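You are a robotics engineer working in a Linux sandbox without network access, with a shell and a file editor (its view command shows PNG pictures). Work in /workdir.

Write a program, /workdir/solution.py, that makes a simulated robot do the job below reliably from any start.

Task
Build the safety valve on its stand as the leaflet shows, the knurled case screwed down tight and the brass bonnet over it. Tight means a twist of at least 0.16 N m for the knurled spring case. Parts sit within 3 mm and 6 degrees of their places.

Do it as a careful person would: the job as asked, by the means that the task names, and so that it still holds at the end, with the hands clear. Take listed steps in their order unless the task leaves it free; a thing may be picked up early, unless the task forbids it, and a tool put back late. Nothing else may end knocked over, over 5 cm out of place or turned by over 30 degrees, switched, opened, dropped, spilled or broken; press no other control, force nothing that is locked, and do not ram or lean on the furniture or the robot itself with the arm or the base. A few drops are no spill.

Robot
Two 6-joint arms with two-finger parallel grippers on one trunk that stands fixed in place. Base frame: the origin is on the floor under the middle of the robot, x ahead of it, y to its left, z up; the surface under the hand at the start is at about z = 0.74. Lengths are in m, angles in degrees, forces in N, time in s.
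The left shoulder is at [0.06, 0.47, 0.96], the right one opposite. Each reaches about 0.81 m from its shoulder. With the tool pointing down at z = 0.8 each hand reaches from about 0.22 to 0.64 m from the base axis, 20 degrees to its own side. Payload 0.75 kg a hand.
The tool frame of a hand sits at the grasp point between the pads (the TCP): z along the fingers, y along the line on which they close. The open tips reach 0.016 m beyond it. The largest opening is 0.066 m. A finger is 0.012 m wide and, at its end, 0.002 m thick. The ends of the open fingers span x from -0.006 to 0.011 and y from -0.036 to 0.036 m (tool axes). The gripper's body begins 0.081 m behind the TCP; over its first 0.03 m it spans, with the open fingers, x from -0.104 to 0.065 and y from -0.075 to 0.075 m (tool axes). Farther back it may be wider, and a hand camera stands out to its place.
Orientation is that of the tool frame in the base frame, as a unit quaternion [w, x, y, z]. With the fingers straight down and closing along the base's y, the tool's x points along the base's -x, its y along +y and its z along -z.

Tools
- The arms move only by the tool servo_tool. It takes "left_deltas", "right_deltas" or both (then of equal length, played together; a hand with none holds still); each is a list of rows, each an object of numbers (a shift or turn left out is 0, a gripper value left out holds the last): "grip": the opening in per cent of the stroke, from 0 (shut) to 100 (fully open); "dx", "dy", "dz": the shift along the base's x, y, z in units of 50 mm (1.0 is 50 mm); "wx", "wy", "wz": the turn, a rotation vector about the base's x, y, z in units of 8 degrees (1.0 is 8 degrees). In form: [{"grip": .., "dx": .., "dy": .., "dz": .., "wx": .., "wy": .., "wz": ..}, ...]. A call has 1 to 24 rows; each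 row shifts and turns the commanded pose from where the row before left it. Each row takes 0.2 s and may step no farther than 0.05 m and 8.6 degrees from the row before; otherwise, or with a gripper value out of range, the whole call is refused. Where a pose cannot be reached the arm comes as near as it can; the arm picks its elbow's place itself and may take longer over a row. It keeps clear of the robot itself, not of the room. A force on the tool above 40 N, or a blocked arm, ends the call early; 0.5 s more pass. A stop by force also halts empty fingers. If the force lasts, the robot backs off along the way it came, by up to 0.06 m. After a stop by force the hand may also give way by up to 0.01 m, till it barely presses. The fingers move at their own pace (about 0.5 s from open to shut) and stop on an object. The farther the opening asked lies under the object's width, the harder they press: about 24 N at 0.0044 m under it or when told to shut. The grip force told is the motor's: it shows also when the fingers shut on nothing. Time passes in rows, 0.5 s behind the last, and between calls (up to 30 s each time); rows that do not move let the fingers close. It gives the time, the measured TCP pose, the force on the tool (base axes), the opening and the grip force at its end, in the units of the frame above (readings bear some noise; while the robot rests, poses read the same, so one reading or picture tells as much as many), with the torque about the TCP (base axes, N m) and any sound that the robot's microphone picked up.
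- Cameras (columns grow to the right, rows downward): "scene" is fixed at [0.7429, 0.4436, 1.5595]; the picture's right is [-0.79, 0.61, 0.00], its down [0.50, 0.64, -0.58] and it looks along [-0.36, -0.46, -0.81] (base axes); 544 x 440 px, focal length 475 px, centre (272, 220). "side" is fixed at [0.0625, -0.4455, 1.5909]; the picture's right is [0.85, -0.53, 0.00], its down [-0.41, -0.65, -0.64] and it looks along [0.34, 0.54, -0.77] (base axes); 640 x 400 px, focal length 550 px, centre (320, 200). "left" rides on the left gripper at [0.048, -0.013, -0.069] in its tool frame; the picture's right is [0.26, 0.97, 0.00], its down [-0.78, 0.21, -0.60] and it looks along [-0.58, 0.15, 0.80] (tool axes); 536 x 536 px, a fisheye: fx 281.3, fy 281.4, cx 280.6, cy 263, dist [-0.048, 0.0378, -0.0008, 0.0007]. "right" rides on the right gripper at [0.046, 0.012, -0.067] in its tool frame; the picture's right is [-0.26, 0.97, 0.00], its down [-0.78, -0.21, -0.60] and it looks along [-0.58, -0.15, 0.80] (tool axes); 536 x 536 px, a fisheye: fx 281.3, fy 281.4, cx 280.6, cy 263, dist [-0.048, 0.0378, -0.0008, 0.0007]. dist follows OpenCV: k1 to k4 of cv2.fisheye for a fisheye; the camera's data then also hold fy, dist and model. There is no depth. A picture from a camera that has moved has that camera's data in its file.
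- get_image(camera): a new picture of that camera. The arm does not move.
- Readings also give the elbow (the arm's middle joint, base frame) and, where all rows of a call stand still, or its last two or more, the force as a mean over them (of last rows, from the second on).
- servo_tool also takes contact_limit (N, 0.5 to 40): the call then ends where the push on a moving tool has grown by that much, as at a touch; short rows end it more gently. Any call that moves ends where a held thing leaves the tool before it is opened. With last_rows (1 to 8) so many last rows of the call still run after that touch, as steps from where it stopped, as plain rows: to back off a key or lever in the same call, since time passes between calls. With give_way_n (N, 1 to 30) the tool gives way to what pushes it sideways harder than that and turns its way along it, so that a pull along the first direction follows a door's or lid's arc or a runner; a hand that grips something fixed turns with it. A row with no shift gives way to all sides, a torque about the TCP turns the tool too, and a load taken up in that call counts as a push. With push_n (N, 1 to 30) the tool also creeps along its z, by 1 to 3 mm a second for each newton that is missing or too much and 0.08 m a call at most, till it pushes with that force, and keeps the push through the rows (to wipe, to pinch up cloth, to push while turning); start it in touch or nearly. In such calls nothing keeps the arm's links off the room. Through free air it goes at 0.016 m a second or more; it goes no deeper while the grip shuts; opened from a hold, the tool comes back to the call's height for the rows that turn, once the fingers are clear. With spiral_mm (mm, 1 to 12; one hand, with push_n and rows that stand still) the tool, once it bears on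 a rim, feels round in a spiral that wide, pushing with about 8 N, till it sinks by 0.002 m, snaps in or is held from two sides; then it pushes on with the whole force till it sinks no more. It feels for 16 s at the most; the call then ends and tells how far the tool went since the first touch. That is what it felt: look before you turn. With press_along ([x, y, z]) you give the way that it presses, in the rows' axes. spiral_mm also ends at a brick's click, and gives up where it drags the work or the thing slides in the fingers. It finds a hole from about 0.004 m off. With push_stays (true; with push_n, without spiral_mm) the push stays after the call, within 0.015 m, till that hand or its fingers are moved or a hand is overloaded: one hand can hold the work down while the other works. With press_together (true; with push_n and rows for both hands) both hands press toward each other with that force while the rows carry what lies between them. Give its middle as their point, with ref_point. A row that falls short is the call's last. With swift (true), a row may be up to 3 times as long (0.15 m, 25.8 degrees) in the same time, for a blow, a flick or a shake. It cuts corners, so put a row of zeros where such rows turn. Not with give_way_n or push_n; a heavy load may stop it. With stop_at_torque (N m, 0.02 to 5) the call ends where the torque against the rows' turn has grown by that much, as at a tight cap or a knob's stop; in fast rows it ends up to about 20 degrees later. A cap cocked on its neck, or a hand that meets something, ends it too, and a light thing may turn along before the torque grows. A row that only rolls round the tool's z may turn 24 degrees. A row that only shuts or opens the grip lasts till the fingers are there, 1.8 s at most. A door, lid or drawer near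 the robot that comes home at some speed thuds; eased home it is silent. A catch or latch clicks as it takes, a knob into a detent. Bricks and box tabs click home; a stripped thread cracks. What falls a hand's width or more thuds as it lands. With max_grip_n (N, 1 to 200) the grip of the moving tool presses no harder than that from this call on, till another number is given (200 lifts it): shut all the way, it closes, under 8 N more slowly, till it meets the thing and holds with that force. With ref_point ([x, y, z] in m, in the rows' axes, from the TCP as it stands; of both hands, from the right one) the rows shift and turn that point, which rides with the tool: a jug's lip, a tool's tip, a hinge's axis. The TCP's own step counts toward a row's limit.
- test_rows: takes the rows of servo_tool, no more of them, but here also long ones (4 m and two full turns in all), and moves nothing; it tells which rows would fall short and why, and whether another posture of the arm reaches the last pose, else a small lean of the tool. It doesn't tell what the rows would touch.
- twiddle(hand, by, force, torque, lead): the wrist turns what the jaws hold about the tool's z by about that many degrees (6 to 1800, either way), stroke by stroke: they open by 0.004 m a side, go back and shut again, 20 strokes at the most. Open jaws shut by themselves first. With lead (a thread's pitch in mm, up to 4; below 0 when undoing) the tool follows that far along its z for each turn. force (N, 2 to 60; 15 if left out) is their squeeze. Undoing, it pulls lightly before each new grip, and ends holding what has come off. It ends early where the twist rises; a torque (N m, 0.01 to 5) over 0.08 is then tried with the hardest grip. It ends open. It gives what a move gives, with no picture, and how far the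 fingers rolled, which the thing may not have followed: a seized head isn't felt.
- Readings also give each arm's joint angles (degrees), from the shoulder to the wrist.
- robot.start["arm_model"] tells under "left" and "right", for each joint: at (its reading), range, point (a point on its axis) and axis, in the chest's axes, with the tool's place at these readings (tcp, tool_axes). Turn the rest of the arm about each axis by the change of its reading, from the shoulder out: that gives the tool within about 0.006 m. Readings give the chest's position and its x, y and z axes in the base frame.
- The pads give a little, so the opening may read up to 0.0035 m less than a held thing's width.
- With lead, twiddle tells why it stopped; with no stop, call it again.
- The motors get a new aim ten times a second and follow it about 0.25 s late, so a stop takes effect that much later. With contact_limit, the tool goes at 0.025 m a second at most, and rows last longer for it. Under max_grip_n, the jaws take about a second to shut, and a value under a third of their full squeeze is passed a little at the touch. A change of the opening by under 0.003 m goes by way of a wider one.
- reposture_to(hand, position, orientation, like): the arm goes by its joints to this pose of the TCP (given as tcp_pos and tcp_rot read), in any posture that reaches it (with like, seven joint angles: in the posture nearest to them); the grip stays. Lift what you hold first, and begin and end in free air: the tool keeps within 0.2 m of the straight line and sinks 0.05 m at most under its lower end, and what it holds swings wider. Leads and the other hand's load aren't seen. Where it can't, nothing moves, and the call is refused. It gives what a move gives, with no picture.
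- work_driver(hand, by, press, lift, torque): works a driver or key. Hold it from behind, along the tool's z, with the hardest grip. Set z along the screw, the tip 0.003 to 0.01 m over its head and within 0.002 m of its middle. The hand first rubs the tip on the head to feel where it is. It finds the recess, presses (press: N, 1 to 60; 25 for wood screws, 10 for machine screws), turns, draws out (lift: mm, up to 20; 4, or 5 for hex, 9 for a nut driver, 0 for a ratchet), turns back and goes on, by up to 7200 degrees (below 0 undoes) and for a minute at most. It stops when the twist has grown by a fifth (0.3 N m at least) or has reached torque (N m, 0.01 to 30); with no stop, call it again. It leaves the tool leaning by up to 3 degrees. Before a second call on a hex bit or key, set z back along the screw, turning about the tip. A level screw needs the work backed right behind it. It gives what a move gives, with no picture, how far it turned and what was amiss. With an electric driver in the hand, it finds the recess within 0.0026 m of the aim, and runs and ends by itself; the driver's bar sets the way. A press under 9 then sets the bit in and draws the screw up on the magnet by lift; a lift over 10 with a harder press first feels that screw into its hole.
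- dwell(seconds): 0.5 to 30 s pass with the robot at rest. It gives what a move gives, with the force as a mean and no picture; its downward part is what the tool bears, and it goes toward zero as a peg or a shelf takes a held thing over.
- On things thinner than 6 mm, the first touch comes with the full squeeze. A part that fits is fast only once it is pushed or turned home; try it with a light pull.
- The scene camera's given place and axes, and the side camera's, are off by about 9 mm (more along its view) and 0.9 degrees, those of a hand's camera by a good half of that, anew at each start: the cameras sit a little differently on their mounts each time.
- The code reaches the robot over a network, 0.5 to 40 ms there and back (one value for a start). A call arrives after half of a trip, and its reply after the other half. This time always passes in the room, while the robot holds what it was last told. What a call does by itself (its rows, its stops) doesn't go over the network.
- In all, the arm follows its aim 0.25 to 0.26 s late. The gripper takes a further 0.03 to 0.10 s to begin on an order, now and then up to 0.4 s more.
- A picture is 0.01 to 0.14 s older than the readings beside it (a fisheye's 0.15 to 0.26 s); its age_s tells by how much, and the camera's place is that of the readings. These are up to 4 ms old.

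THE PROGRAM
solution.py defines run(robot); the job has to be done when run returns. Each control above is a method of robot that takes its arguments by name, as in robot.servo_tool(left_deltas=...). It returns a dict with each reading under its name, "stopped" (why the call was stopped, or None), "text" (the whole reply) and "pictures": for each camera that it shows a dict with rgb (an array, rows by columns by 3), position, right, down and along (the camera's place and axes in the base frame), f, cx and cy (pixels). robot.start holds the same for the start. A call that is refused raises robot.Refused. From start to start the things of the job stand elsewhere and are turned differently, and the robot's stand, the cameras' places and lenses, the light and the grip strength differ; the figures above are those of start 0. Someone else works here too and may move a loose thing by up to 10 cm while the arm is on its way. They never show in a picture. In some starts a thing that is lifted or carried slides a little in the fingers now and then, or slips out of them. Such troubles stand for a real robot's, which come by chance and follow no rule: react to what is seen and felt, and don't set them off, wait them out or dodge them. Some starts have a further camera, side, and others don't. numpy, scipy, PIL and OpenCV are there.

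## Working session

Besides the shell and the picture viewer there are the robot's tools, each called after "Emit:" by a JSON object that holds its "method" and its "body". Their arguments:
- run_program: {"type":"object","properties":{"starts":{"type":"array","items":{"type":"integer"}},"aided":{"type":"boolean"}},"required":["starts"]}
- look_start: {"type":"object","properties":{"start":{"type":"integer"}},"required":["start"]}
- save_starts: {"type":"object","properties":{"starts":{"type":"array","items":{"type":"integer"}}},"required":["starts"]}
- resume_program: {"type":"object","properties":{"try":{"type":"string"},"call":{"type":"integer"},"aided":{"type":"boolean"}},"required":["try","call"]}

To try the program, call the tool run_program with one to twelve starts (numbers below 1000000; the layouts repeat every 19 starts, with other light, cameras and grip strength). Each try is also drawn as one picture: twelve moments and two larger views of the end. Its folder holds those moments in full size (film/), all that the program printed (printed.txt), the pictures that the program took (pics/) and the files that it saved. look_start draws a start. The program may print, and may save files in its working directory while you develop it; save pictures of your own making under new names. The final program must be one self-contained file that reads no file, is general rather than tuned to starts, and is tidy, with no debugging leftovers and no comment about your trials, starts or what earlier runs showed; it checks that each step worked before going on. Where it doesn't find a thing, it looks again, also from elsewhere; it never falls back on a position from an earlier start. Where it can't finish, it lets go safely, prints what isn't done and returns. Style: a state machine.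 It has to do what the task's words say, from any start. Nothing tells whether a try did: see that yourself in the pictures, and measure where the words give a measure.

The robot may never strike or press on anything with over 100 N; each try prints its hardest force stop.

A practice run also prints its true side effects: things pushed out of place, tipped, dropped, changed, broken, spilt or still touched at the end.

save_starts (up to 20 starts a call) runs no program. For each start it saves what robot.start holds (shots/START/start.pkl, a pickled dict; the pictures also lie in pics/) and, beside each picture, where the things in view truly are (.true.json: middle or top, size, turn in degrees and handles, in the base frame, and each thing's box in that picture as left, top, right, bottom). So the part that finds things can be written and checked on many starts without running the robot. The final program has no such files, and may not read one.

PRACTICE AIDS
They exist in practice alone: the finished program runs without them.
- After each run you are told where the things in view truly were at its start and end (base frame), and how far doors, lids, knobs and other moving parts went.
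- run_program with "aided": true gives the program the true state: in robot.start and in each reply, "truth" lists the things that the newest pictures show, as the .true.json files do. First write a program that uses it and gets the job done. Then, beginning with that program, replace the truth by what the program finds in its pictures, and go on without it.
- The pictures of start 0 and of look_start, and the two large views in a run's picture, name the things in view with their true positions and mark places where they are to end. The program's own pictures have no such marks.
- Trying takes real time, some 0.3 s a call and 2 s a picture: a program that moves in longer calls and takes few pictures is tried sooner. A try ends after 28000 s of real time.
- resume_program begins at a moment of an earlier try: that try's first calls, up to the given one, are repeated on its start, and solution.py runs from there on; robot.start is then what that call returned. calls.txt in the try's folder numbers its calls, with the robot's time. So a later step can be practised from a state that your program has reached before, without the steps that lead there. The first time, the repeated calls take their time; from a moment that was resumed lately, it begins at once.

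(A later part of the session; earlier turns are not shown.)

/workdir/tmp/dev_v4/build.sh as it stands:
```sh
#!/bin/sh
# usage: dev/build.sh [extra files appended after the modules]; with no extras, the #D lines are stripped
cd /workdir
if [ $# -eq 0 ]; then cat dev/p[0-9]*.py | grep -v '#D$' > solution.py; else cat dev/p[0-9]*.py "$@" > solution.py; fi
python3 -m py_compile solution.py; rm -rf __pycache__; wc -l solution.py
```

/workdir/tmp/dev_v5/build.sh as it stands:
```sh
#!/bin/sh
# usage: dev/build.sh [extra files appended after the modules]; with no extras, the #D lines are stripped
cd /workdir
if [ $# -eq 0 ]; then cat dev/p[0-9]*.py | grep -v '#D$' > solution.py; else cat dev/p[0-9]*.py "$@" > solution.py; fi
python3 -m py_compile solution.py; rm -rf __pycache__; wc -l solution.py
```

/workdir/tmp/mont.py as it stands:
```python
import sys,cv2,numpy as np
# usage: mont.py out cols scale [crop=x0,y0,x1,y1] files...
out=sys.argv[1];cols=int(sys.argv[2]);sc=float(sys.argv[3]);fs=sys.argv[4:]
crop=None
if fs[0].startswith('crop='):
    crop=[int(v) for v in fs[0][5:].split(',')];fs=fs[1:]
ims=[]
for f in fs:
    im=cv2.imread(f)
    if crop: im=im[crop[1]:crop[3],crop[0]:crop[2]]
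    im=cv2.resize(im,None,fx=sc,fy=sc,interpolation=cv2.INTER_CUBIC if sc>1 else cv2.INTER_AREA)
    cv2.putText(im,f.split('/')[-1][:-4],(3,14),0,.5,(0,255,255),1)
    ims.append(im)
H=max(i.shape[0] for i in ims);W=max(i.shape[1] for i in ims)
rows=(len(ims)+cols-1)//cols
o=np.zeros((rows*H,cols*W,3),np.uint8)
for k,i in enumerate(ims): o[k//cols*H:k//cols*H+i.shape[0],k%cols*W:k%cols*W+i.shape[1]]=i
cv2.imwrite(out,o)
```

Emit:
{"method": "run_program", "body": {"starts": [69,63,73,74,75,76,77,78,79,80,81,82]}}

```text
start 69: the program ran to its end; ended at 638 s after 367 calls; force stops 0; side effects: none; picture: runs/030_start69/film.png
truly, at the start (base frame, m): valve spindle middle [0.256, 0.106, 0.749], turned -42.0 degrees; valve spring middle [0.337, -0.027, 0.748], turned 91.0 degrees; spring collar middle [0.484, 0.18, 0.751], turned -5.0 degrees; brass bonnet middle [0.537, -0.17, 0.778], turned -56.0 degrees; knurled spring case middle [0.441, -0.114, 0.77], turned 44.0 degrees
truly, at the end (base frame, m): valve spindle middle [0.405, 0.025, 0.8], turned 125.0 degrees; valve spring middle [0.405, 0.026, 0.796], turned -29.0 degrees; spring collar middle [0.405, 0.025, 0.816], turned -82.0 degrees; brass bonnet middle [0.405, 0.025, 0.802], turned -30.0 degrees; knurled spring case middle [0.405, 0.025, 0.795], turned 59.0 degrees; steam whistle middle [0.575, -0.615, 0.754], turned -82.0 degrees
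truly, parts that move: card box left front ear turns from 90 (shut) to 0 (open) degrees: 0 at the start, 0 to 0 on the way, 0 at the end
take: the left arm was stopped: stopped in row 10 (left hand): the held thing left the tool; the commanded pose is now the measured one
The valve is built; the case holds 0.26 N m.

start 63: the program ran to its end; ended at 483 s after 291 calls; force stops 0; side effects: none; picture: runs/030_start63/film.png
truly, at the start (base frame, m): valve spindle middle [0.263, -0.119, 0.776], turned -167.0 degrees; valve spring middle [0.341, 0.141, 0.755], turned -130.0 degrees; spring collar middle [0.437, 0.079, 0.758], turned -135.0 degrees; brass bonnet middle [0.54, -0.148, 0.778], turned 154.0 degrees; knurled spring case middle [0.456, -0.174, 0.77], turned -68.0 degrees; safety valve leaflet middle [0.747, -0.085, 0.873], turned -96.0 degrees
truly, at the end (base frame, m): valve spindle middle [0.405, -0.075, 0.8], turned -178.0 degrees; valve spring middle [0.405, -0.074, 0.796], turned -94.0 degrees; spring collar middle [0.405, -0.075, 0.816], turned -157.0 degrees; brass bonnet middle [0.405, -0.075, 0.802], turned 171.0 degrees; knurled spring case middle [0.405, -0.075, 0.795], turned -48.0 degrees
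The valve is built; the case holds 0.26 N m.

start 73: the program ran to its end; ended at 491 s after 297 calls; force stops 0; side effects: none; picture: runs/030_start73/film.png
truly, at the start (base frame, m): valve spindle middle [0.489, 0.173, 0.776], turned -135.0 degrees; valve spring middle [0.489, -0.057, 0.755], turned 37.0 degrees; spring collar middle [0.358, -0.097, 0.744], turned 90.0 degrees; brass bonnet middle [0.516, -0.251, 0.778], turned 36.0 degrees; knurled spring case middle [0.309, 0.101, 0.77], turned 96.0 degrees
truly, at the end (base frame, m): valve spindle middle [0.405, 0.025, 0.8], turned -147.0 degrees; valve spring middle [0.405, 0.025, 0.796], turned 48.0 degrees; spring collar middle [0.406, 0.025, 0.816], turned 99.0 degrees; brass bonnet middle [0.406, 0.025, 0.802], turned 63.0 degrees; knurled spring case middle [0.405, 0.025, 0.795], turned 117.0 degrees; steam whistle middle [0.575, -0.615, 0.754], turned -82.0 degrees
The valve is built; the case holds 0.26 N m.

start 74: the program ran to its end; ended at 498 s after 308 calls; force stops 0; side effects: none; picture: runs/030_start74/film.png
truly, at the start (base frame, m): valve spindle middle [0.487, -0.311, 0.776], turned -130.0 degrees; valve spring middle [0.429, 0.111, 0.755], turned 92.0 degrees; spring collar middle [0.519, -0.134, 0.744], turned -43.0 degrees; brass bonnet middle [0.391, -0.379, 0.778], turned 155.0 degrees; knurled spring case middle [0.326, -0.247, 0.77], turned 62.0 degrees; safety valve leaflet middle [0.715, -0.077, 0.873], turned -78.0 degrees
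truly, at the end (base frame, m): valve spindle middle [0.405, -0.125, 0.8], turned -112.0 degrees; valve spring middle [0.406, -0.126, 0.796], turned 94.0 degrees; spring collar middle [0.406, -0.125, 0.816], turned -40.0 degrees; brass bonnet middle [0.404, -0.125, 0.802], turned -154.0 degrees; knurled spring case middle [0.405, -0.125, 0.795], turned 71.0 degrees
approach: the spring is not where it was
The valve is built; the case holds 0.25 N m.

start 75: the program ran to its end; ended at 481 s after 294 calls; force stops 0; side effects: none; picture: runs/030_start75/film.png
truly, at the start (base frame, m): valve spindle middle [0.31, 0.101, 0.776], turned 98.0 degrees; valve spring middle [0.491, 0.047, 0.755], turned 120.0 degrees; spring collar middle [0.464, 0.106, 0.744], turned 32.0 degrees; brass bonnet middle [0.53, -0.045, 0.778], turned -79.0 degrees; knurled spring case middle [0.293, 0.029, 0.77], turned -6.0 degrees; safety valve leaflet middle [0.742, -0.093, 0.873], turned -105.0 degrees
truly, at the end (base frame, m): valve spindle middle [0.405, 0.025, 0.8], turned 107.0 degrees; valve spring middle [0.405, 0.024, 0.796], turned 109.0 degrees; spring collar middle [0.405, 0.024, 0.816], turned 78.0 degrees; brass bonnet middle [0.405, 0.025, 0.802], turned -57.0 degrees; knurled spring case middle [0.405, 0.025, 0.795], turned 13.0 degrees; steam whistle middle [0.575, -0.615, 0.754], turned -82.0 degrees
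The valve is built; the case holds 0.26 N m.

start 76: the program ran to its end; ended at 591 s after 369 calls; force stops 0; side effects: none; picture: runs/030_start76/film.png
truly, at the start (base frame, m): valve spindle middle [0.304, 0.101, 0.776], turned 124.0 degrees; valve spring middle [0.43, -0.001, 0.755], turned 18.0 degrees; spring collar middle [0.372, -0.002, 0.744], turned -132.0 degrees; brass bonnet middle [0.536, -0.124, 0.778], turned -58.0 degrees; knurled spring case middle [0.316, -0.146, 0.77], turned 35.0 degrees
truly, at the end (base frame, m): valve spindle middle [0.455, 0.075, 0.8], turned 41.0 degrees; valve spring middle [0.456, 0.075, 0.796], turned 66.0 degrees; spring collar middle [0.456, 0.075, 0.816], turned -116.0 degrees; brass bonnet middle [0.456, 0.075, 0.802], turned 6.0 degrees; knurled spring case middle [0.455, 0.075, 0.795], turned 10.0 degrees; steam whistle middle [0.625, -0.565, 0.754], turned -82.0 degrees; card box left front ear middle [0.541, -0.713, 0.741], turned to 0.0 degrees (shut 90.0, open 0.0)
truly, parts that move: card box left front ear turns from 90 (shut) to 0 (open) degrees: 0 at the start, 0 to 0 on the way, 0 at the end
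insert: the spring case did not go home
insert: the spring case did not go home
insert: the spring case did not go home
The valve is built; the case holds 0.30 N m.

start 77: the program ran to its end; ended at 496 s after 309 calls; force stops 0; side effects: none; picture: runs/030_start77/film.png
truly, at the start (base frame, m): valve spindle middle [0.285, 0.102, 0.776], turned 5.0 degrees; valve spring middle [0.508, 0.036, 0.755], turned 53.0 degrees; spring collar middle [0.485, 0.221, 0.744], turned 4.0 degrees; brass bonnet middle [0.292, -0.021, 0.778], turned -102.0 degrees; knurled spring case middle [0.475, -0.08, 0.77], turned -65.0 degrees; safety valve leaflet middle [0.648, 0.166, 0.873], turned -95.0 degrees
truly, at the end (base frame, m): valve spindle middle [0.405, 0.125, 0.8], turned 21.0 degrees; valve spring middle [0.405, 0.124, 0.796], turned 34.0 degrees; spring collar middle [0.405, 0.124, 0.816], turned -10.0 degrees; brass bonnet middle [0.405, 0.124, 0.802], turned -82.0 degrees; knurled spring case middle [0.405, 0.125, 0.795], turned 3.0 degrees; steam whistle middle [0.575, -0.515, 0.754], turned -82.0 degrees; card box left front ear middle [0.491, -0.663, 0.741], turned to 0.0 degrees (shut 90.0, open 0.0); card box left inner wall middle [0.575, -0.608, 0.741], turned to 0.0 degrees (shut 90.0, open 0.0); card box left wall top middle [0.575, -0.635, 0.741], turned to 0.0 degrees (shut 90.0, open 0.0); card box left outer wall middle [0.575, -0.662, 0.741], turned to 0.0 degrees (shut 90.0, open 0.0)
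truly, parts that move: card box left front ear turns from 90 (shut) to 0 (open) degrees: 0 at the start, 0 to 0 on the way, 0 at the end; card box left inner wall turns from 90 (shut) to 0 (open) degrees: 0 at the start, 0 to 0 on the way, 0 at the end; card box left outer wall turns from 90 (shut) to 0 (open) degrees: 0 at the start, 0 to 0 on the way, 0 at the end; card box left wall top turns from 90 (shut) to 0 (open) degrees: 0 at the start, 0 to 0 on the way, 0 at the end
approach: the spring case is not where it was
The valve is built; the case holds 0.24 N m.

start 78: the program ran to its end; ended at 524 s after 315 calls; force stops 0; side effects: none; picture: runs/030_start78/film.png
truly, at the start (base frame, m): valve spindle middle [0.356, -0.128, 0.776], turned -156.0 degrees; valve spring middle [0.491, -0.042, 0.755], turned -53.0 degrees; spring collar middle [0.485, 0.242, 0.744], turned 150.0 degrees; brass bonnet middle [0.48, -0.132, 0.778], turned -129.0 degrees; knurled spring case middle [0.502, 0.011, 0.77], turned 95.0 degrees; safety valve leaflet middle [0.71, 0.056, 0.873], turned -97.0 degrees
truly, at the end (base frame, m): valve spindle middle [0.355, 0.025, 0.8], turned -149.0 degrees; valve spring middle [0.355, 0.024, 0.796], turned -15.0 degrees; spring collar middle [0.356, 0.025, 0.816], turned 126.0 degrees; brass bonnet middle [0.355, 0.025, 0.802], turned -113.0 degrees; knurled spring case middle [0.355, 0.025, 0.795], turned 92.0 degrees; steam whistle middle [0.525, -0.615, 0.754], turned -82.0 degrees; card box left inner wall middle [0.525, -0.708, 0.741], turned to 0.0 degrees (shut 90.0, open 0.0); card box left front ear middle [0.441, -0.763, 0.741], turned to 0.0 degrees (shut 90.0, open 0.0)
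truly, parts that move: card box left inner wall turns from 90 (shut) to 0 (open) degrees: 0 at the start, 0 to 0 on the way, 0 at the end; card box left front ear turns from 90 (shut) to 0 (open) degrees: 0 at the start, 0 to 0 on the way, 0 at the end; card box left wall top turns from 90 (shut) to 0 (open) degrees: 0 at the start, 0 to 0 on the way, 0 at the end
approach: the spring case is not where it was
The valve is built; the case holds 0.23 N m.

start 79: the program ran to its end; ended at 472 s after 291 calls; force stops 0; side effects: none; picture: runs/030_start79/film.png
truly, at the start (base frame, m): valve spindle middle [0.501, 0.002, 0.776], turned -112.0 degrees; valve spring middle [0.365, 0.185, 0.755], turned -62.0 degrees; spring collar middle [0.553, 0.153, 0.744], turned -95.0 degrees; brass bonnet middle [0.34, 0.069, 0.778], turned -140.0 degrees; knurled spring case middle [0.294, -0.125, 0.77], turned 47.0 degrees
truly, at the end (base frame, m): valve spindle middle [0.455, 0.075, 0.8], turned -103.0 degrees; valve spring middle [0.456, 0.074, 0.796], turned -67.0 degrees; spring collar middle [0.455, 0.074, 0.816], turned -95.0 degrees; brass bonnet middle [0.456, 0.075, 0.802], turned -122.0 degrees; knurled spring case middle [0.455, 0.075, 0.795], turned 77.0 degrees; steam whistle middle [0.625, -0.565, 0.754], turned -82.0 degrees; card box left front ear middle [0.541, -0.713, 0.741], turned to 0.0 degrees (shut 90.0, open 0.0)
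truly, parts that move: card box left front ear turns from 90 (shut) to 0 (open) degrees: 0 at the start, 0 to 0 on the way, 0 at the end
The valve is built; the case holds 0.26 N m.

start 80: the program ran to its end; ended at 498 s after 291 calls; force stops 0; side effects: none; picture: runs/030_start80/film.png
truly, at the start (base frame, m): valve spindle middle [0.457, -0.135, 0.776], turned -100.0 degrees; valve spring middle [0.38, -0.066, 0.748], turned -179.0 degrees; spring collar middle [0.479, 0.264, 0.744], turned -70.0 degrees; brass bonnet middle [0.285, -0.029, 0.778], turned 83.0 degrees; knurled spring case middle [0.499, -0.017, 0.77], turned -62.0 degrees; safety valve leaflet middle [0.724, 0.077, 0.873], turned -93.0 degrees
truly, at the end (base frame, m): valve spindle middle [0.405, 0.025, 0.8], turned -88.0 degrees; valve spring middle [0.405, 0.024, 0.796], turned -42.0 degrees; spring collar middle [0.405, 0.024, 0.816], turned -104.0 degrees; brass bonnet middle [0.405, 0.024, 0.802], turned 97.0 degrees; knurled spring case middle [0.405, 0.025, 0.795], turned -43.0 degrees; steam whistle middle [0.575, -0.615, 0.754], turned -82.0 degrees
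The valve is built; the case holds 0.28 N m.

start 81: the program ran to its end; ended at 503 s after 299 calls; force stops 0; side effects: none; picture: runs/030_start81/film.png
truly, at the start (base frame, m): valve spindle middle [0.534, 0.104, 0.776], turned -70.0 degrees; valve spring middle [0.424, -0.023, 0.765], turned 126.0 degrees; spring collar middle [0.313, 0.11, 0.744], turned -164.0 degrees; brass bonnet middle [0.42, -0.132, 0.778], turned 168.0 degrees; knurled spring case middle [0.546, -0.051, 0.77], turned 114.0 degrees; safety valve leaflet middle [0.704, -0.102, 0.873], turned -90.0 degrees
truly, at the end (base frame, m): valve spindle middle [0.405, 0.025, 0.8], turned -76.0 degrees; valve spring middle [0.406, 0.026, 0.796], turned 107.0 degrees; spring collar middle [0.406, 0.024, 0.816], turned -158.0 degrees; brass bonnet middle [0.406, 0.026, 0.802], turned -162.0 degrees; knurled spring case middle [0.405, 0.025, 0.795], turned 137.0 degrees; steam whistle middle [0.575, -0.615, 0.754], turned -82.0 degrees
The valve is built; the case holds 0.24 N m.

start 82: the program ran to its end; ended at 494 s after 292 calls; force stops 0; side effects: none; picture: runs/030_start82/film.png
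truly, at the start (base frame, m): valve spindle middle [0.263, -0.119, 0.776], turned -167.0 degrees; valve spring middle [0.341, 0.141, 0.755], turned -130.0 degrees; spring collar middle [0.437, 0.079, 0.758], turned -135.0 degrees; brass bonnet middle [0.54, -0.148, 0.778], turned 154.0 degrees; knurled spring case middle [0.456, -0.174, 0.77], turned -68.0 degrees
truly, at the end (base frame, m): valve spindle middle [0.405, -0.075, 0.8], turned -178.0 degrees; valve spring middle [0.405, -0.075, 0.796], turned -95.0 degrees; spring collar middle [0.405, -0.076, 0.816], turned -148.0 degrees; brass bonnet middle [0.406, -0.075, 0.802], turned 169.0 degrees; knurled spring case middle [0.405, -0.075, 0.795], turned -51.0 degrees
The valve is built; the case holds 0.25 N m.
```

```bash
cd /workdir; dev/build.sh dev/dbg.py; cat dev/tr.sh
```

```text
1951 solution.py
#!/bin/sh
# usage: tr.sh RUN [from,to] : the trace without picture/register lines
grep -v '\[pic\|register' /workdir/runs/$1/trace.txt | sed 's/array//g; s/np.float64//g; s/\([0-9]\.[0-9][0-9]\)[0-9]*/\1/g' | cut -c1-160 | sed -n "${2:-1,\$}p"
```

Emit:
{"method": "run_program", "body": {"starts": [76,72,60], "aided": true}}

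```text
start 76: the program ran to its end; ended at 493 s after 295 calls; force stops 0; side effects: none; picture: runs/031_start76/film.png
truly, at the start (base frame, m): valve spindle middle [0.304, 0.101, 0.776], turned 124.0 degrees; valve spring middle [0.43, -0.001, 0.755], turned 18.0 degrees; spring collar middle [0.372, -0.002, 0.744], turned -132.0 degrees; brass bonnet middle [0.536, -0.124, 0.778], turned -58.0 degrees; knurled spring case middle [0.316, -0.146, 0.77], turned 35.0 degrees
truly, at the end (base frame, m): valve spindle middle [0.455, 0.075, 0.8], turned -168.0 degrees; valve spring middle [0.455, 0.074, 0.796], turned 54.0 degrees; spring collar middle [0.455, 0.075, 0.816], turned -120.0 degrees; brass bonnet middle [0.456, 0.075, 0.802], turned -11.0 degrees; knurled spring case middle [0.455, 0.075, 0.795], turned 101.0 degrees; steam whistle middle [0.625, -0.565, 0.754], turned -82.0 degrees; card box left front ear middle [0.541, -0.713, 0.741], turned to 0.0 degrees (shut 90.0, open 0.0)
truly, parts that move: card box left front ear turns from 90 (shut) to 0 (open) degrees: 0 at the start, 0 to 0 on the way, 0 at the end
The valve is built; the case holds 0.25 N m.
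cpu 72

start 72: the program ran to its end; ended at 505 s after 294 calls; force stops 0; side effects: none; picture: runs/031_start72/film.png
truly, at the start (base frame, m): valve spindle middle [0.227, 0.011, 0.776], turned -6.0 degrees; valve spring middle [0.397, 0.279, 0.755], turned 33.0 degrees; spring collar middle [0.42, -0.03, 0.754], turned -113.0 degrees; brass bonnet middle [0.484, -0.096, 0.778], turned -77.0 degrees; knurled spring case middle [0.274, -0.104, 0.77], turned -107.0 degrees; safety valve leaflet middle [0.741, -0.03, 0.873], turned -83.0 degrees
truly, at the end (base frame, m): valve spindle middle [0.405, 0.025, 0.8], turned 103.0 degrees; valve spring middle [0.406, 0.025, 0.796], turned 37.0 degrees; spring collar middle [0.406, 0.026, 0.816], turned -106.0 degrees; brass bonnet middle [0.406, 0.026, 0.802], turned -60.0 degrees; knurled spring case middle [0.405, 0.025, 0.795], turned -97.0 degrees; steam whistle middle [0.575, -0.615, 0.754], turned -82.0 degrees
The valve is built; the case holds 0.25 N m.
cpu 63

start 60: the program ran to its end; ended at 481 s after 303 calls; force stops 0; side effects: none; picture: runs/031_start60/film.png
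truly, at the start (base frame, m): valve spindle middle [0.501, 0.002, 0.776], turned -112.0 degrees; valve spring middle [0.365, 0.185, 0.755], turned -62.0 degrees; spring collar middle [0.553, 0.153, 0.744], turned -95.0 degrees; brass bonnet middle [0.34, 0.069, 0.778], turned -140.0 degrees; knurled spring case middle [0.294, -0.125, 0.77], turned 47.0 degrees; safety valve leaflet middle [0.755, 0.0, 0.873], turned -105.0 degrees
truly, at the end (base frame, m): valve spindle middle [0.455, 0.075, 0.8], turned -102.0 degrees; valve spring middle [0.455, 0.074, 0.796], turned -13.0 degrees; spring collar middle [0.456, 0.074, 0.816], turned -104.0 degrees; brass bonnet middle [0.454, 0.075, 0.802], turned -130.0 degrees; knurled spring case middle [0.455, 0.075, 0.795], turned 85.0 degrees; steam whistle middle [0.625, -0.565, 0.754], turned -82.0 degrees
truly, parts that move: card box left front ear turns from 90 (shut) to 0 (open) degrees: 0 at the start, 0 to 0 on the way, 0 at the end
insert: the spring case did not go home
The valve is built; the case holds 0.23 N m.
cpu 51
```

```bash
cd /workdir; cp tmp/final_v8.py solution.py; for s in 76 72 60; do echo "## $s"; awk '/^plan spring case/{p=1} /^screwing/{p=0} p' runs/031_start$s/trace.txt | grep "^plan spring\|^hold\|^centred\|^seated\|PRINT\|^inspect\|stopped" | cut -c1-170; done
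```

```text
## 76
plan spring case left [-0.5   0.   -0.87] 24 57.80 [-67.13  58.25  55.9   -5.07  33.21   7.11] goal [444.18  74.09 800.7 ] [0. 0. 1.]
hold 0.81 [0.03 0.12 0.1 ] [ 0.12 -0.19 -0.07] width 39.00
hold 0.79 [ 0.11 -0.05 -0.03] [-0.4   0.25  0.24] width 39.00
hold 0.75 [ 0.32 -0.06  0.19] [-0.21  0.1   0.13] width 39.00
centred True [ 0.05  0.37 13.8 ] [-0.4   0.15  0.  ]
seated [ 0.79 -0.77  0.73] [0.6, -0.3, -1.1] 39.10
inspect spring case 0.83 (array([-0.33, -0.12,  5.86]), np.float64(0.1930381951141777))
## 72
plan spring case right [-0.17  0.   -0.98] 24 57.80 [ 61.14  28.39 110.37  -5.84  32.34  16.13] goal [406.82  26.48 800.7 ] [0. 0. 1.]
hold 0.87 [ 0.28  0.03 -0.21] [-0.04 -0.1   0.01] width 39.20
hold 0.86 [ 0.03 -0.03  0.05] [-0.13 -0.04  0.02] width 39.20
hold 0.84 [ 0.08  0.03 -0.04] [-0.12 -0.    0.02] width 39.20
centred True [-0.16 -0.42 13.58] [-0.01  0.    0.  ]
seated [-0.03 -0.47 -0.21] [-1.1, -1.1, 5.4] 39.20
inspect spring case 0.86 (array([-0.42, -0.54,  6.06]), np.float64(0.5727781043214442))
## 60
plan spring case left [-0.34  0.   -0.94] 24 57.80 [-68.39  59.19  50.46  -1.73  50.39   7.86] goal [452.27  73.3  800.7 ] [0. 0. 1.]
hold 0.88 [ 0.52  0.1  -1.29] [ 0.56 -0.38 -0.2 ] width 39.50
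hold 0.86 [ 0.1  -0.07  0.1 ] [-0.2   0.26  0.07] width 39.50
hold 0.81 [ 0.01 -0.01 -0.13] [-0.05 -0.03  0.02] width 39.50
centred True [-0.45 -0.1  13.29] [-0.18 -0.57  0.  ]
seated [ 1.75 -1.75  3.22] [-0.4, 2.0, 4.9] 39.50
PRINT insert: the spring case did not go home
hold 0.74 [-0.58  0.02  0.24] [-3.02 -0.19  1.2 ] width 39.50
centred True [ 0.03  0.09 14.3 ] [ 0.03 -0.87  0.  ]
seated [-0.07  0.17  0.76] [1.1, -0.8, -1.8] 39.50
inspect spring case 0.87 (array([-0.35,  0.17,  6.25]), np.float64(0.336521672368301))
```

```bash
cd /workdir; cmp solution.py tmp/final_v8.py && echo same
```

```text
same
```

Emit:
{"method": "run_program", "body": {"starts": [83,84,85,86,87,88,89,90,91,92,93,94]}}

```text
start 83: the program ran to its end; ended at 486 s after 310 calls; force stops 0; side effects: none; picture: runs/032_start83/film.png
truly, at the start (base frame, m): valve spindle middle [0.357, 0.11, 0.776], turned 43.0 degrees; valve spring middle [0.564, 0.125, 0.755], turned -3.0 degrees; spring collar middle [0.301, 0.181, 0.744], turned -155.0 degrees; brass bonnet middle [0.576, -0.104, 0.778], turned 64.0 degrees; knurled spring case middle [0.442, -0.07, 0.77], turned 111.0 degrees; safety valve leaflet middle [0.732, 0.059, 0.873], turned -91.0 degrees
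truly, at the end (base frame, m): valve spindle middle [0.455, 0.075, 0.8], turned 54.0 degrees; valve spring middle [0.454, 0.076, 0.796], turned -9.0 degrees; spring collar middle [0.454, 0.076, 0.816], turned -166.0 degrees; brass bonnet middle [0.456, 0.075, 0.802], turned 88.0 degrees; knurled spring case middle [0.455, 0.075, 0.795], turned 136.0 degrees; steam whistle middle [0.625, -0.565, 0.754], turned -82.0 degrees; card box left front ear middle [0.541, -0.713, 0.741], turned to 0.0 degrees (shut 90.0, open 0.0)
truly, parts that move: card box left front ear turns from 90 (shut) to 0 (open) degrees: 0 at the start, 0 to 0 on the way, 0 at the end
insert: the bonnet did not go home
The valve is built; the case holds 0.25 N m.

start 84: the program ran to its end; ended at 544 s after 325 calls; force stops 0; side effects: none; picture: runs/032_start84/film.png
truly, at the start (base frame, m): valve spindle middle [0.31, -0.182, 0.776], turned 18.0 degrees; valve spring middle [0.305, 0.138, 0.755], turned 5.0 degrees; spring collar middle [0.325, 0.18, 0.744], turned 84.0 degrees; brass bonnet middle [0.515, -0.032, 0.778], turned 94.0 degrees; knurled spring case middle [0.473, -0.192, 0.77], turned 166.0 degrees; safety valve leaflet middle [0.726, -0.154, 0.873], turned -102.0 degrees
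truly, at the end (base frame, m): valve spindle middle [0.405, -0.075, 0.8], turned 13.0 degrees; valve spring middle [0.405, -0.075, 0.796], turned 66.0 degrees; spring collar middle [0.404, -0.075, 0.816], turned 10.0 degrees; brass bonnet middle [0.404, -0.076, 0.802], turned 98.0 degrees; knurled spring case middle [0.405, -0.075, 0.795], turned -178.0 degrees
approach: the spring is not where it was
The valve is built; the case holds 0.26 N m.

start 85: the program ran to its end; ended at 552 s after 345 calls; force stops 0; side effects: none; picture: runs/032_start85/film.png
truly, at the start (base frame, m): valve spindle middle [0.253, 0.062, 0.776], turned -161.0 degrees; valve spring middle [0.338, 0.006, 0.755], turned -29.0 degrees; spring collar middle [0.489, 0.032, 0.744], turned 3.0 degrees; brass bonnet middle [0.43, -0.26, 0.778], turned -18.0 degrees; knurled spring case middle [0.514, -0.033, 0.77], turned 104.0 degrees
truly, at the end (base frame, m): valve spindle middle [0.405, -0.075, 0.8], turned 144.0 degrees; valve spring middle [0.406, -0.075, 0.796], turned 169.0 degrees; spring collar middle [0.405, -0.075, 0.816], turned -12.0 degrees; brass bonnet middle [0.405, -0.075, 0.802], turned 7.0 degrees; knurled spring case middle [0.405, -0.075, 0.795], turned 101.0 degrees
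approach: the spring is not where it was
take: the spring slipped out of the fingers
The valve is built; the case holds 0.26 N m.

start 86: the program ran to its end; ended at 509 s after 304 calls; force stops 0; side effects: none; picture: runs/032_start86/film.png
truly, at the start (base frame, m): valve spindle middle [0.549, 0.041, 0.776], turned -126.0 degrees; valve spring middle [0.368, -0.139, 0.755], turned 158.0 degrees; spring collar middle [0.515, 0.14, 0.744], turned 35.0 degrees; brass bonnet middle [0.485, -0.146, 0.778], turned 7.0 degrees; knurled spring case middle [0.365, -0.221, 0.77], turned 146.0 degrees; safety valve leaflet middle [0.711, -0.031, 0.873], turned -90.0 degrees
truly, at the end (base frame, m): valve spindle middle [0.405, -0.025, 0.8], turned -143.0 degrees; valve spring middle [0.405, -0.025, 0.796], turned 156.0 degrees; spring collar middle [0.405, -0.026, 0.816], turned 10.0 degrees; brass bonnet middle [0.405, -0.025, 0.802], turned 23.0 degrees; knurled spring case middle [0.405, -0.025, 0.795], turned 153.0 degrees; steam whistle middle [0.575, -0.665, 0.754], turned -82.0 degrees
approach: the collar is not where it was
The valve is built; the case holds 0.27 N m.

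start 87: the program ran to its end; ended at 551 s after 321 calls; force stops 0; side effects: none; picture: runs/032_start87/film.png
truly, at the start (base frame, m): valve spindle middle [0.409, -0.167, 0.776], turned 33.0 degrees; valve spring middle [0.286, -0.027, 0.755], turned -154.0 degrees; spring collar middle [0.503, 0.187, 0.744], turned 124.0 degrees; brass bonnet middle [0.517, -0.177, 0.778], turned -143.0 degrees; knurled spring case middle [0.49, -0.015, 0.77], turned -40.0 degrees; safety valve leaflet middle [0.71, 0.021, 0.873], turned -88.0 degrees
truly, at the end (base frame, m): valve spindle middle [0.355, -0.025, 0.8], turned 41.0 degrees; valve spring middle [0.355, -0.024, 0.796], turned -112.0 degrees; spring collar middle [0.355, -0.024, 0.816], turned 105.0 degrees; brass bonnet middle [0.356, -0.025, 0.802], turned -106.0 degrees; knurled spring case middle [0.355, -0.025, 0.795], turned -18.0 degrees; steam whistle middle [0.525, -0.665, 0.754], turned -82.0 degrees
approach: the collar is not where it was
The valve is built; the case holds 0.26 N m.

start 88: the program ran to its end; ended at 577 s after 341 calls; force stops 0; side effects: none; picture: runs/032_start88/film.png
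truly, at the start (base frame, m): valve spindle middle [0.256, 0.106, 0.749], turned -42.0 degrees; valve spring middle [0.337, -0.027, 0.748], turned 91.0 degrees; spring collar middle [0.484, 0.18, 0.751], turned -5.0 degrees; brass bonnet middle [0.537, -0.17, 0.778], turned -56.0 degrees; knurled spring case middle [0.441, -0.114, 0.77], turned 44.0 degrees
truly, at the end (base frame, m): valve spindle middle [0.405, 0.025, 0.8], turned 103.0 degrees; valve spring middle [0.406, 0.024, 0.796], turned -166.0 degrees; spring collar middle [0.406, 0.025, 0.816], turned -36.0 degrees; brass bonnet middle [0.405, 0.026, 0.802], turned -35.0 degrees; knurled spring case middle [0.405, 0.025, 0.795], turned 73.0 degrees; steam whistle middle [0.575, -0.615, 0.754], turned -82.0 degrees
truly, parts that move: card box left front ear turns from 90 (shut) to 0 (open) degrees: 0 at the start, 0 to 0 on the way, 0 at the end
approach: the spring case is not where it was
The valve is built; the case holds 0.26 N m.

start 89: the program ran to its end; ended at 482 s after 289 calls; force stops 0; side effects: none; picture: runs/032_start89/film.png
truly, at the start (base frame, m): valve spindle middle [0.327, -0.207, 0.776], turned 105.0 degrees; valve spring middle [0.49, 0.07, 0.748], turned -75.0 degrees; spring collar middle [0.292, -0.111, 0.744], turned -115.0 degrees; brass bonnet middle [0.539, -0.237, 0.778], turned 125.0 degrees; knurled spring case middle [0.404, -0.241, 0.77], turned 138.0 degrees
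truly, at the end (base frame, m): valve spindle middle [0.405, -0.125, 0.8], turned 102.0 degrees; valve spring middle [0.406, -0.125, 0.796], turned 34.0 degrees; spring collar middle [0.406, -0.125, 0.816], turned -130.0 degrees; brass bonnet middle [0.405, -0.125, 0.802], turned 150.0 degrees; knurled spring case middle [0.405, -0.125, 0.795], turned 153.0 degrees
The valve is built; the case holds 0.24 N m.

start 90: the program ran to its end; ended at 563 s after 355 calls; force stops 0; side effects: none; picture: runs/032_start90/film.png
truly, at the start (base frame, m): valve spindle middle [0.407, -0.126, 0.776], turned -24.0 degrees; valve spring middle [0.252, 0.211, 0.755], turned 97.0 degrees; spring collar middle [0.477, 0.057, 0.744], turned 120.0 degrees; brass bonnet middle [0.487, -0.047, 0.778], turned -93.0 degrees; knurled spring case middle [0.344, -0.154, 0.77], turned -123.0 degrees; safety valve leaflet middle [0.704, 0.004, 0.873], turned -79.0 degrees
truly, at the end (base frame, m): valve spindle middle [0.355, -0.025, 0.8], turned 70.0 degrees; valve spring middle [0.356, -0.024, 0.796], turned 112.0 degrees; spring collar middle [0.355, -0.024, 0.816], turned 101.0 degrees; brass bonnet middle [0.355, -0.024, 0.802], turned -69.0 degrees; knurled spring case middle [0.355, -0.025, 0.795], turned -104.0 degrees; steam whistle middle [0.525, -0.665, 0.754], turned -82.0 degrees
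approach: the spring is not where it was
insert: the collar did not go home
take: the bonnet slipped out of the fingers
The valve is built; the case holds 0.35 N m.

start 91: the program ran to its end; ended at 779 s after 427 calls; force stops 0; side effects: none; picture: runs/032_start91/film.png
truly, at the start (base frame, m): valve spindle middle [0.227, 0.011, 0.776], turned -6.0 degrees; valve spring middle [0.397, 0.279, 0.755], turned 33.0 degrees; spring collar middle [0.42, -0.03, 0.754], turned -113.0 degrees; brass bonnet middle [0.484, -0.096, 0.778], turned -77.0 degrees; knurled spring case middle [0.274, -0.104, 0.77], turned -107.0 degrees
truly, at the end (base frame, m): valve spindle middle [0.405, 0.025, 0.8], turned 102.0 degrees; valve spring middle [0.405, 0.025, 0.796], turned -23.0 degrees; spring collar middle [0.405, 0.025, 0.816], turned -106.0 degrees; brass bonnet middle [0.405, 0.026, 0.802], turned -69.0 degrees; knurled spring case middle [0.405, 0.025, 0.795], turned 144.0 degrees; steam whistle middle [0.575, -0.615, 0.754], turned -82.0 degrees
truly, parts that move: card box left front ear turns from 90 (shut) to 0 (open) degrees: 0 at the start, 0 to 0 on the way, 0 at the end
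take: the spring case slipped out of the fingers
take: the right arm was stopped: stopped in row 8 (right hand): the held thing left the tool; the commanded pose is now the measured one
take: the right arm was stopped: stopped in row 10 (right hand): the held thing left the tool; the commanded pose is now the measured one
The valve is built; the case holds 0.24 N m.

start 92: the program ran to its end; ended at 496 s after 306 calls; force stops 0; side effects: none; picture: runs/032_start92/film.png
truly, at the start (base frame, m): valve spindle middle [0.489, 0.173, 0.776], turned -135.0 degrees; valve spring middle [0.489, -0.057, 0.755], turned 37.0 degrees; spring collar middle [0.358, -0.097, 0.744], turned 90.0 degrees; brass bonnet middle [0.516, -0.251, 0.778], turned 36.0 degrees; knurled spring case middle [0.309, 0.101, 0.77], turned 96.0 degrees
truly, at the end (base frame, m): valve spindle middle [0.405, 0.025, 0.8], turned -163.0 degrees; valve spring middle [0.405, 0.025, 0.796], turned 50.0 degrees; spring collar middle [0.405, 0.025, 0.816], turned 104.0 degrees; brass bonnet middle [0.405, 0.025, 0.802], turned 65.0 degrees; knurled spring case middle [0.405, 0.025, 0.795], turned 114.0 degrees; steam whistle middle [0.575, -0.615, 0.754], turned -82.0 degrees
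The valve is built; the case holds 0.25 N m.

start 93: the program ran to its end; ended at 497 s after 308 calls; force stops 0; side effects: none; picture: runs/032_start93/film.png
truly, at the start (base frame, m): valve spindle middle [0.487, -0.311, 0.776], turned -130.0 degrees; valve spring middle [0.429, 0.111, 0.755], turned 92.0 degrees; spring collar middle [0.519, -0.134, 0.744], turned -43.0 degrees; brass bonnet middle [0.391, -0.379, 0.778], turned 155.0 degrees; knurled spring case middle [0.326, -0.247, 0.77], turned 62.0 degrees; safety valve leaflet middle [0.715, -0.077, 0.873], turned -78.0 degrees
truly, at the end (base frame, m): valve spindle middle [0.405, -0.125, 0.8], turned -105.0 degrees; valve spring middle [0.404, -0.126, 0.796], turned 29.0 degrees; spring collar middle [0.404, -0.126, 0.816], turned -29.0 degrees; brass bonnet middle [0.405, -0.125, 0.802], turned 179.0 degrees; knurled spring case middle [0.405, -0.125, 0.795], turned 68.0 degrees
approach: the collar is not where it was
The valve is built; the case holds 0.28 N m.

start 94: the program ran to its end; ended at 551 s after 358 calls; force stops 0; side effects: none; picture: runs/032_start94/film.png
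truly, at the start (base frame, m): valve spindle middle [0.309, 0.101, 0.776], turned 98.0 degrees; valve spring middle [0.491, 0.047, 0.755], turned 120.0 degrees; spring collar middle [0.464, 0.106, 0.744], turned 32.0 degrees; brass bonnet middle [0.53, -0.045, 0.778], turned -79.0 degrees; knurled spring case middle [0.293, 0.029, 0.77], turned -6.0 degrees
truly, at the end (base frame, m): valve spindle middle [0.405, 0.025, 0.8], turned 101.0 degrees; valve spring middle [0.405, 0.025, 0.796], turned 97.0 degrees; spring collar middle [0.406, 0.025, 0.816], turned 65.0 degrees; brass bonnet middle [0.405, 0.026, 0.802], turned -64.0 degrees; knurled spring case middle [0.405, 0.025, 0.795], turned 9.0 degrees; steam whistle middle [0.575, -0.615, 0.754], turned -82.0 degrees
take: the left arm was stopped: stopped in row 10 (left hand): the held thing left the tool; the commanded pose is now the measured one
The valve is built; the case holds 0.23 N m.
```

```bash
cd /workdir; cd runs/032_start91; ls pics/*.png | wc -l; cd /workdir; python3 tmp/mont.py tmp/a.png 8 0.4 $(ls runs/032_start91/pics/*.png | sed -n 36,75p)
```

```text
68
```

View /workdir/tmp/a.png

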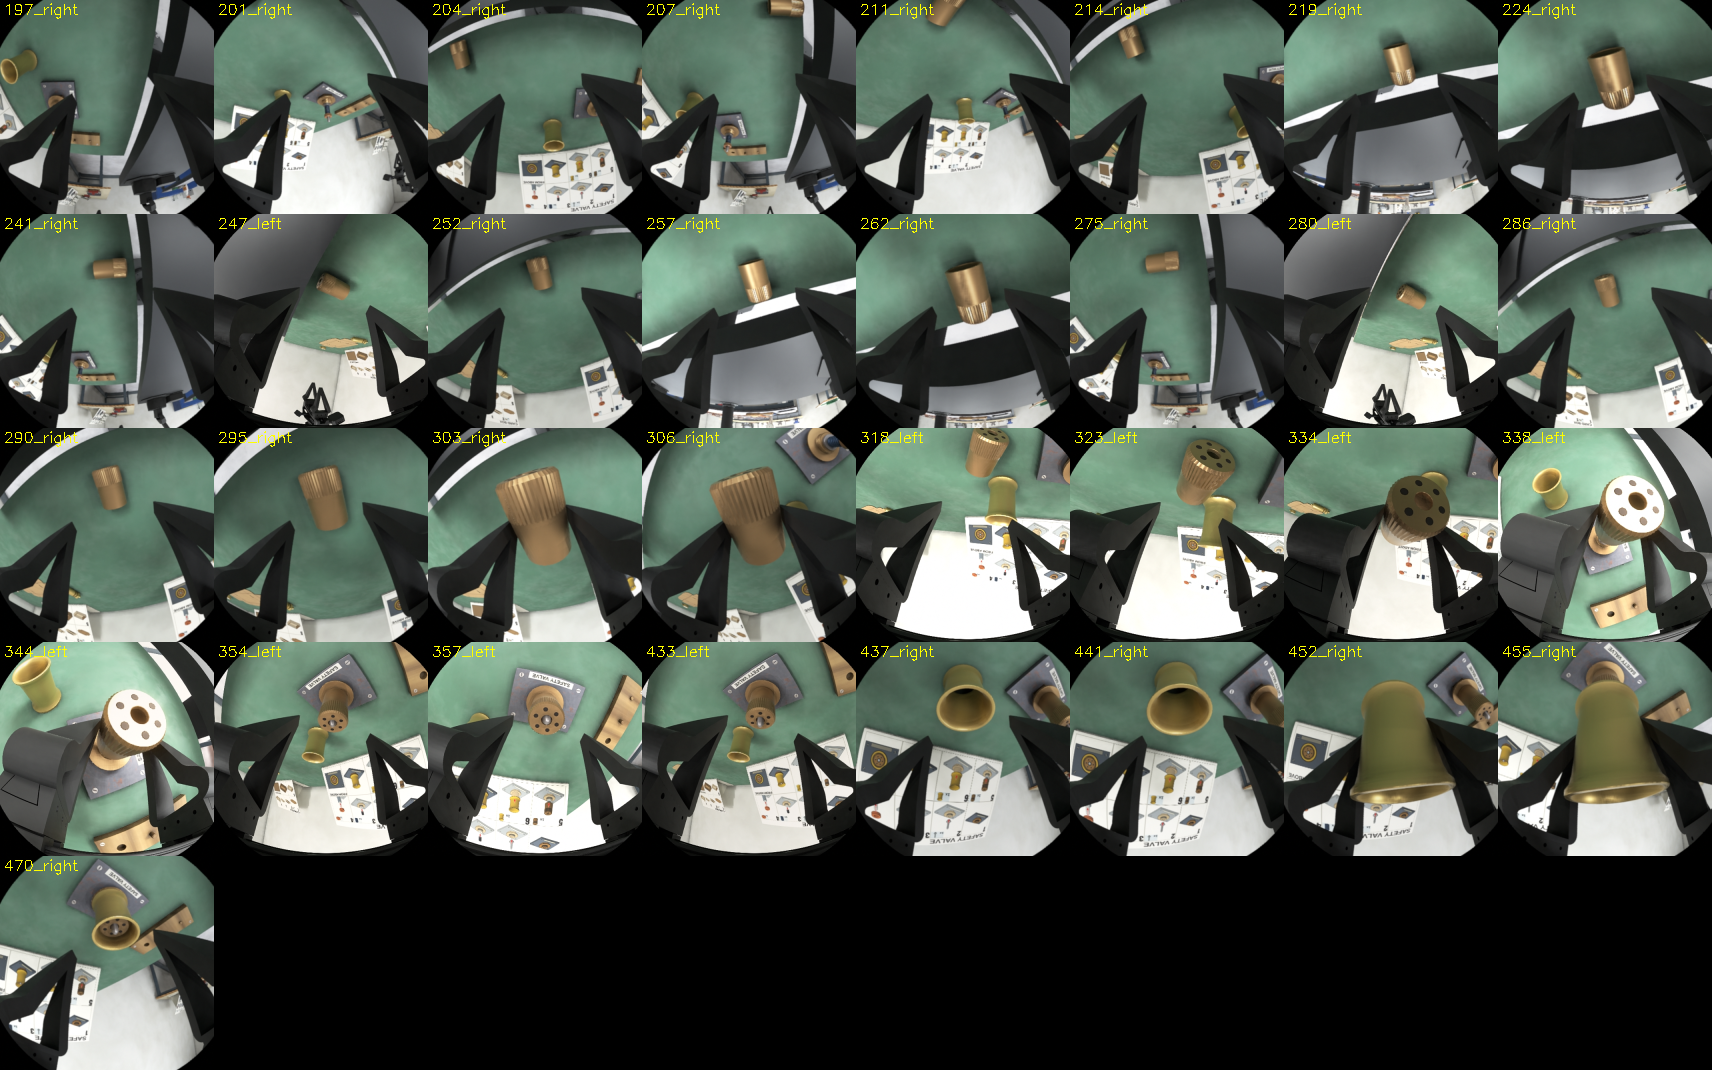

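View /workdir/runs/032_start90/film.png

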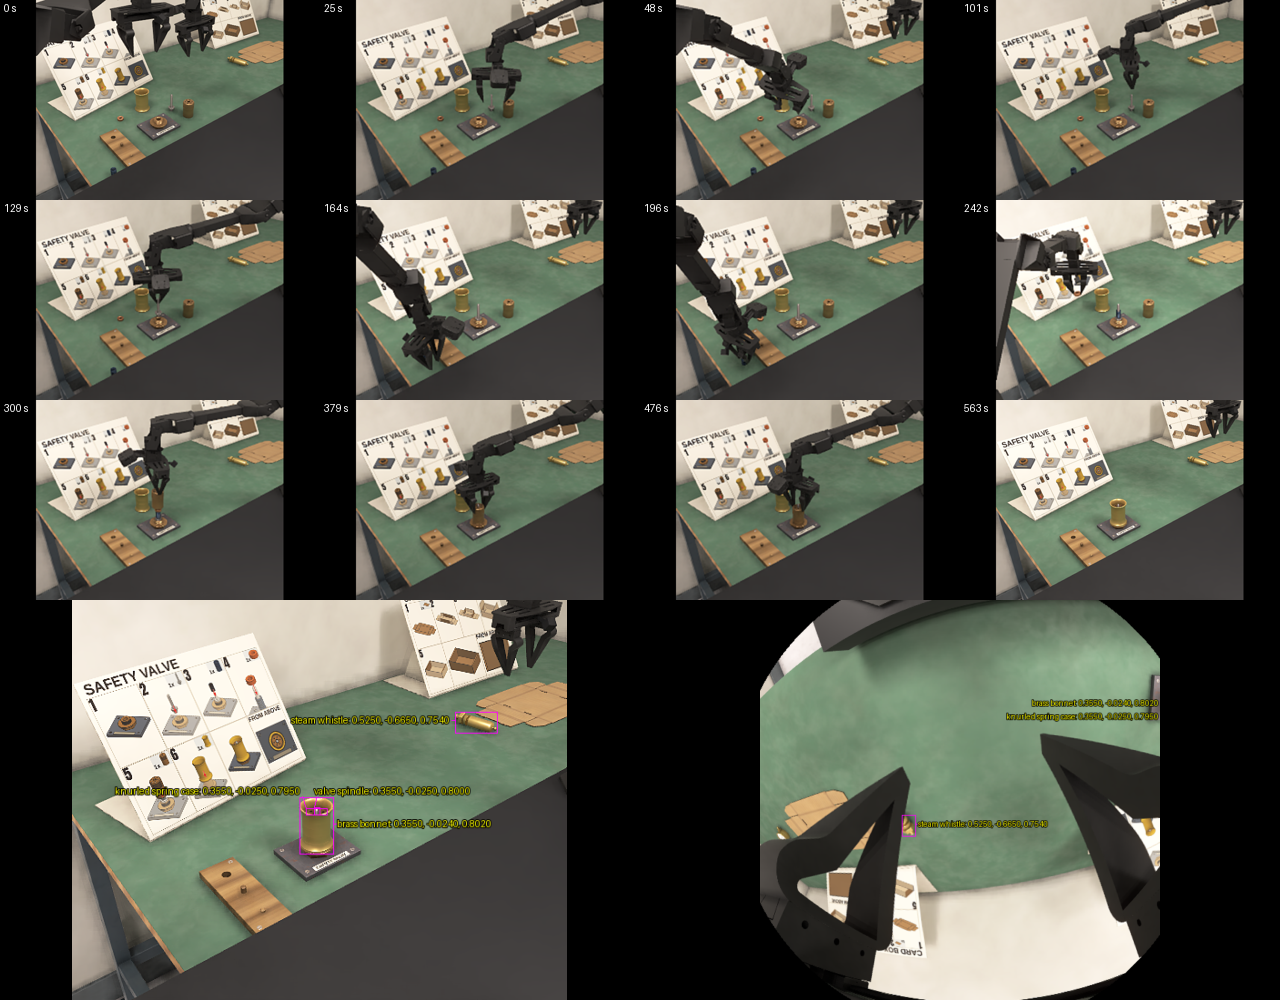

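```bash
cd /workdir; dev/build.sh dev/dbg.py; cat dev/calls.py; sed -n 195,222p runs/032_start91/calls.txt | tr '\n' ';'
```

```text
1951 solution.py
# usage: calls.py RUN side a b [thing]
exec(open('/workdir/dev/lib.py').read())
run,side,a,b=sys.argv[1],sys.argv[2],int(sys.argv[3]),int(sys.argv[4]);name=sys.argv[5] if len(sys.argv)>5 else None
st,L=pickle.load(open(glob.glob(f'/workdir/runs/{run}/log.pkl')[0],'rb'));base=pickle.load(open(f'/workdir/runs/{run}/states.pkl','rb'))[0][0]
for i,(n,kw,r) in enumerate(L,1+base):
    if not a<=i<=b: continue
    rows=kw.get(side+'_deltas',[]);T=[(t['centre'],t['tilt']) for t in r.get('truth',[]) if name and t['name'].endswith(name)] if n=='get_image' else ''
    snd=[l for l in r['text'].split('\n') if 'sound' in l or 'heard' in l]
    if side+'_tcp_pos' in r: print(i,n[:5],len(rows),rows[0].get('grip','') if rows else '',f't{r["t"]:.1f}',np.array(r[side+'_tcp_pos'])*1e3,'w',r[side+'_gripper_width'],r[side+'_gripper_force'],r[side+'_wrist_force'],(r['stopped'] or '')[:40],T,*snd)
    else: print(i,n,T)
195 314.5 s get_image;196 315.6 s servo_tool;197 316.9 s servo_tool;198 318.2 s servo_tool;199 319.1 s servo_tool;200 319.8 s servo_tool;201 320.5 s servo_tool;202 321.3 s servo_tool;203 322.7 s servo_tool;204 324.7 s servo_tool;205 325.4 s servo_tool;206 326.6 s servo_tool;207 327.7 s servo_tool;208 328.8 s servo_tool;209 332.1 s servo_tool;210 333.2 s dwell;211 333.2 s get_image;212 337.8 s servo_tool;213 343.2 s servo_tool;214 344.1 s servo_tool;215 345.1 s dwell;216 345.1 s get_image;217 350.4 s servo_tool;218 351.4 s servo_tool;219 354.3 s servo_tool;220 355.3 s dwell;221 355.3 s get_image;222 389.2 s servo_tool;
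```

Emit:
{"method": "run_program", "body": {"starts": [91], "aided": true}}

```text
start 91: the program ran to its end; ended at 499 s after 296 calls; force stops 0; side effects: none; picture: runs/033_start91/film.png
truly, at the start (base frame, m): valve spindle middle [0.227, 0.011, 0.776], turned -6.0 degrees; valve spring middle [0.397, 0.279, 0.755], turned 33.0 degrees; spring collar middle [0.42, -0.03, 0.754], turned -113.0 degrees; brass bonnet middle [0.484, -0.096, 0.778], turned -77.0 degrees; knurled spring case middle [0.274, -0.104, 0.77], turned -107.0 degrees
truly, at the end (base frame, m): valve spindle middle [0.405, 0.026, 0.8], turned 34.0 degrees; valve spring middle [0.406, 0.025, 0.796], turned 3.0 degrees; spring collar middle [0.405, 0.026, 0.816], turned -108.0 degrees; brass bonnet middle [0.405, 0.026, 0.802], turned -68.0 degrees; knurled spring case middle [0.405, 0.025, 0.795], turned -91.0 degrees; steam whistle middle [0.575, -0.615, 0.754], turned -82.0 degrees
truly, parts that move: card box left front ear turns from 90 (shut) to 0 (open) degrees: 0 at the start, 0 to 0 on the way, 0 at the end
The valve is built; the case holds 0.30 N m.
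cpu 54
```

```bash
cd /workdir; cp tmp/final_v8.py solution.py; awk '/^plan spring case/{p=1} /^screwing/{p=0} p' runs/033_start91/trace.txt | grep "^plan spring\|^hold\|^take\|^search\|PRINT\|^==\|stopped" | cut -c1-170
```

```text
plan spring case right [-0.17 -0.   -0.98] 24 57.80 [ 61.88  28.64 110.01  -8.78  32.8   26.24] goal [406.42  26.18 800.7 ] [0. 0. 1.]
take [-1.54  0.39  3.29] [-0.18 -0.   -0.98] width 39.30 39.80 28.20
hold 0.88 [ 0.2  -0.03 -0.17] [ 0.23 -0.05 -0.04] width 39.30
== carry call 166 spring case t=245 cpu=50
hold 0.86 [ 0.02 -0.07  0.04] [-0.07  0.03  0.01] width 39.30
== insert call 169 spring case t=250 cpu=51
hold 0.82 [-0.03  0.06  0.02] [ 0.04 -0.15 -0.01] width 39.30
== inspect call 181 spring case t=264 cpu=51
== tighten call 184 spring case t=267 cpu=51
```

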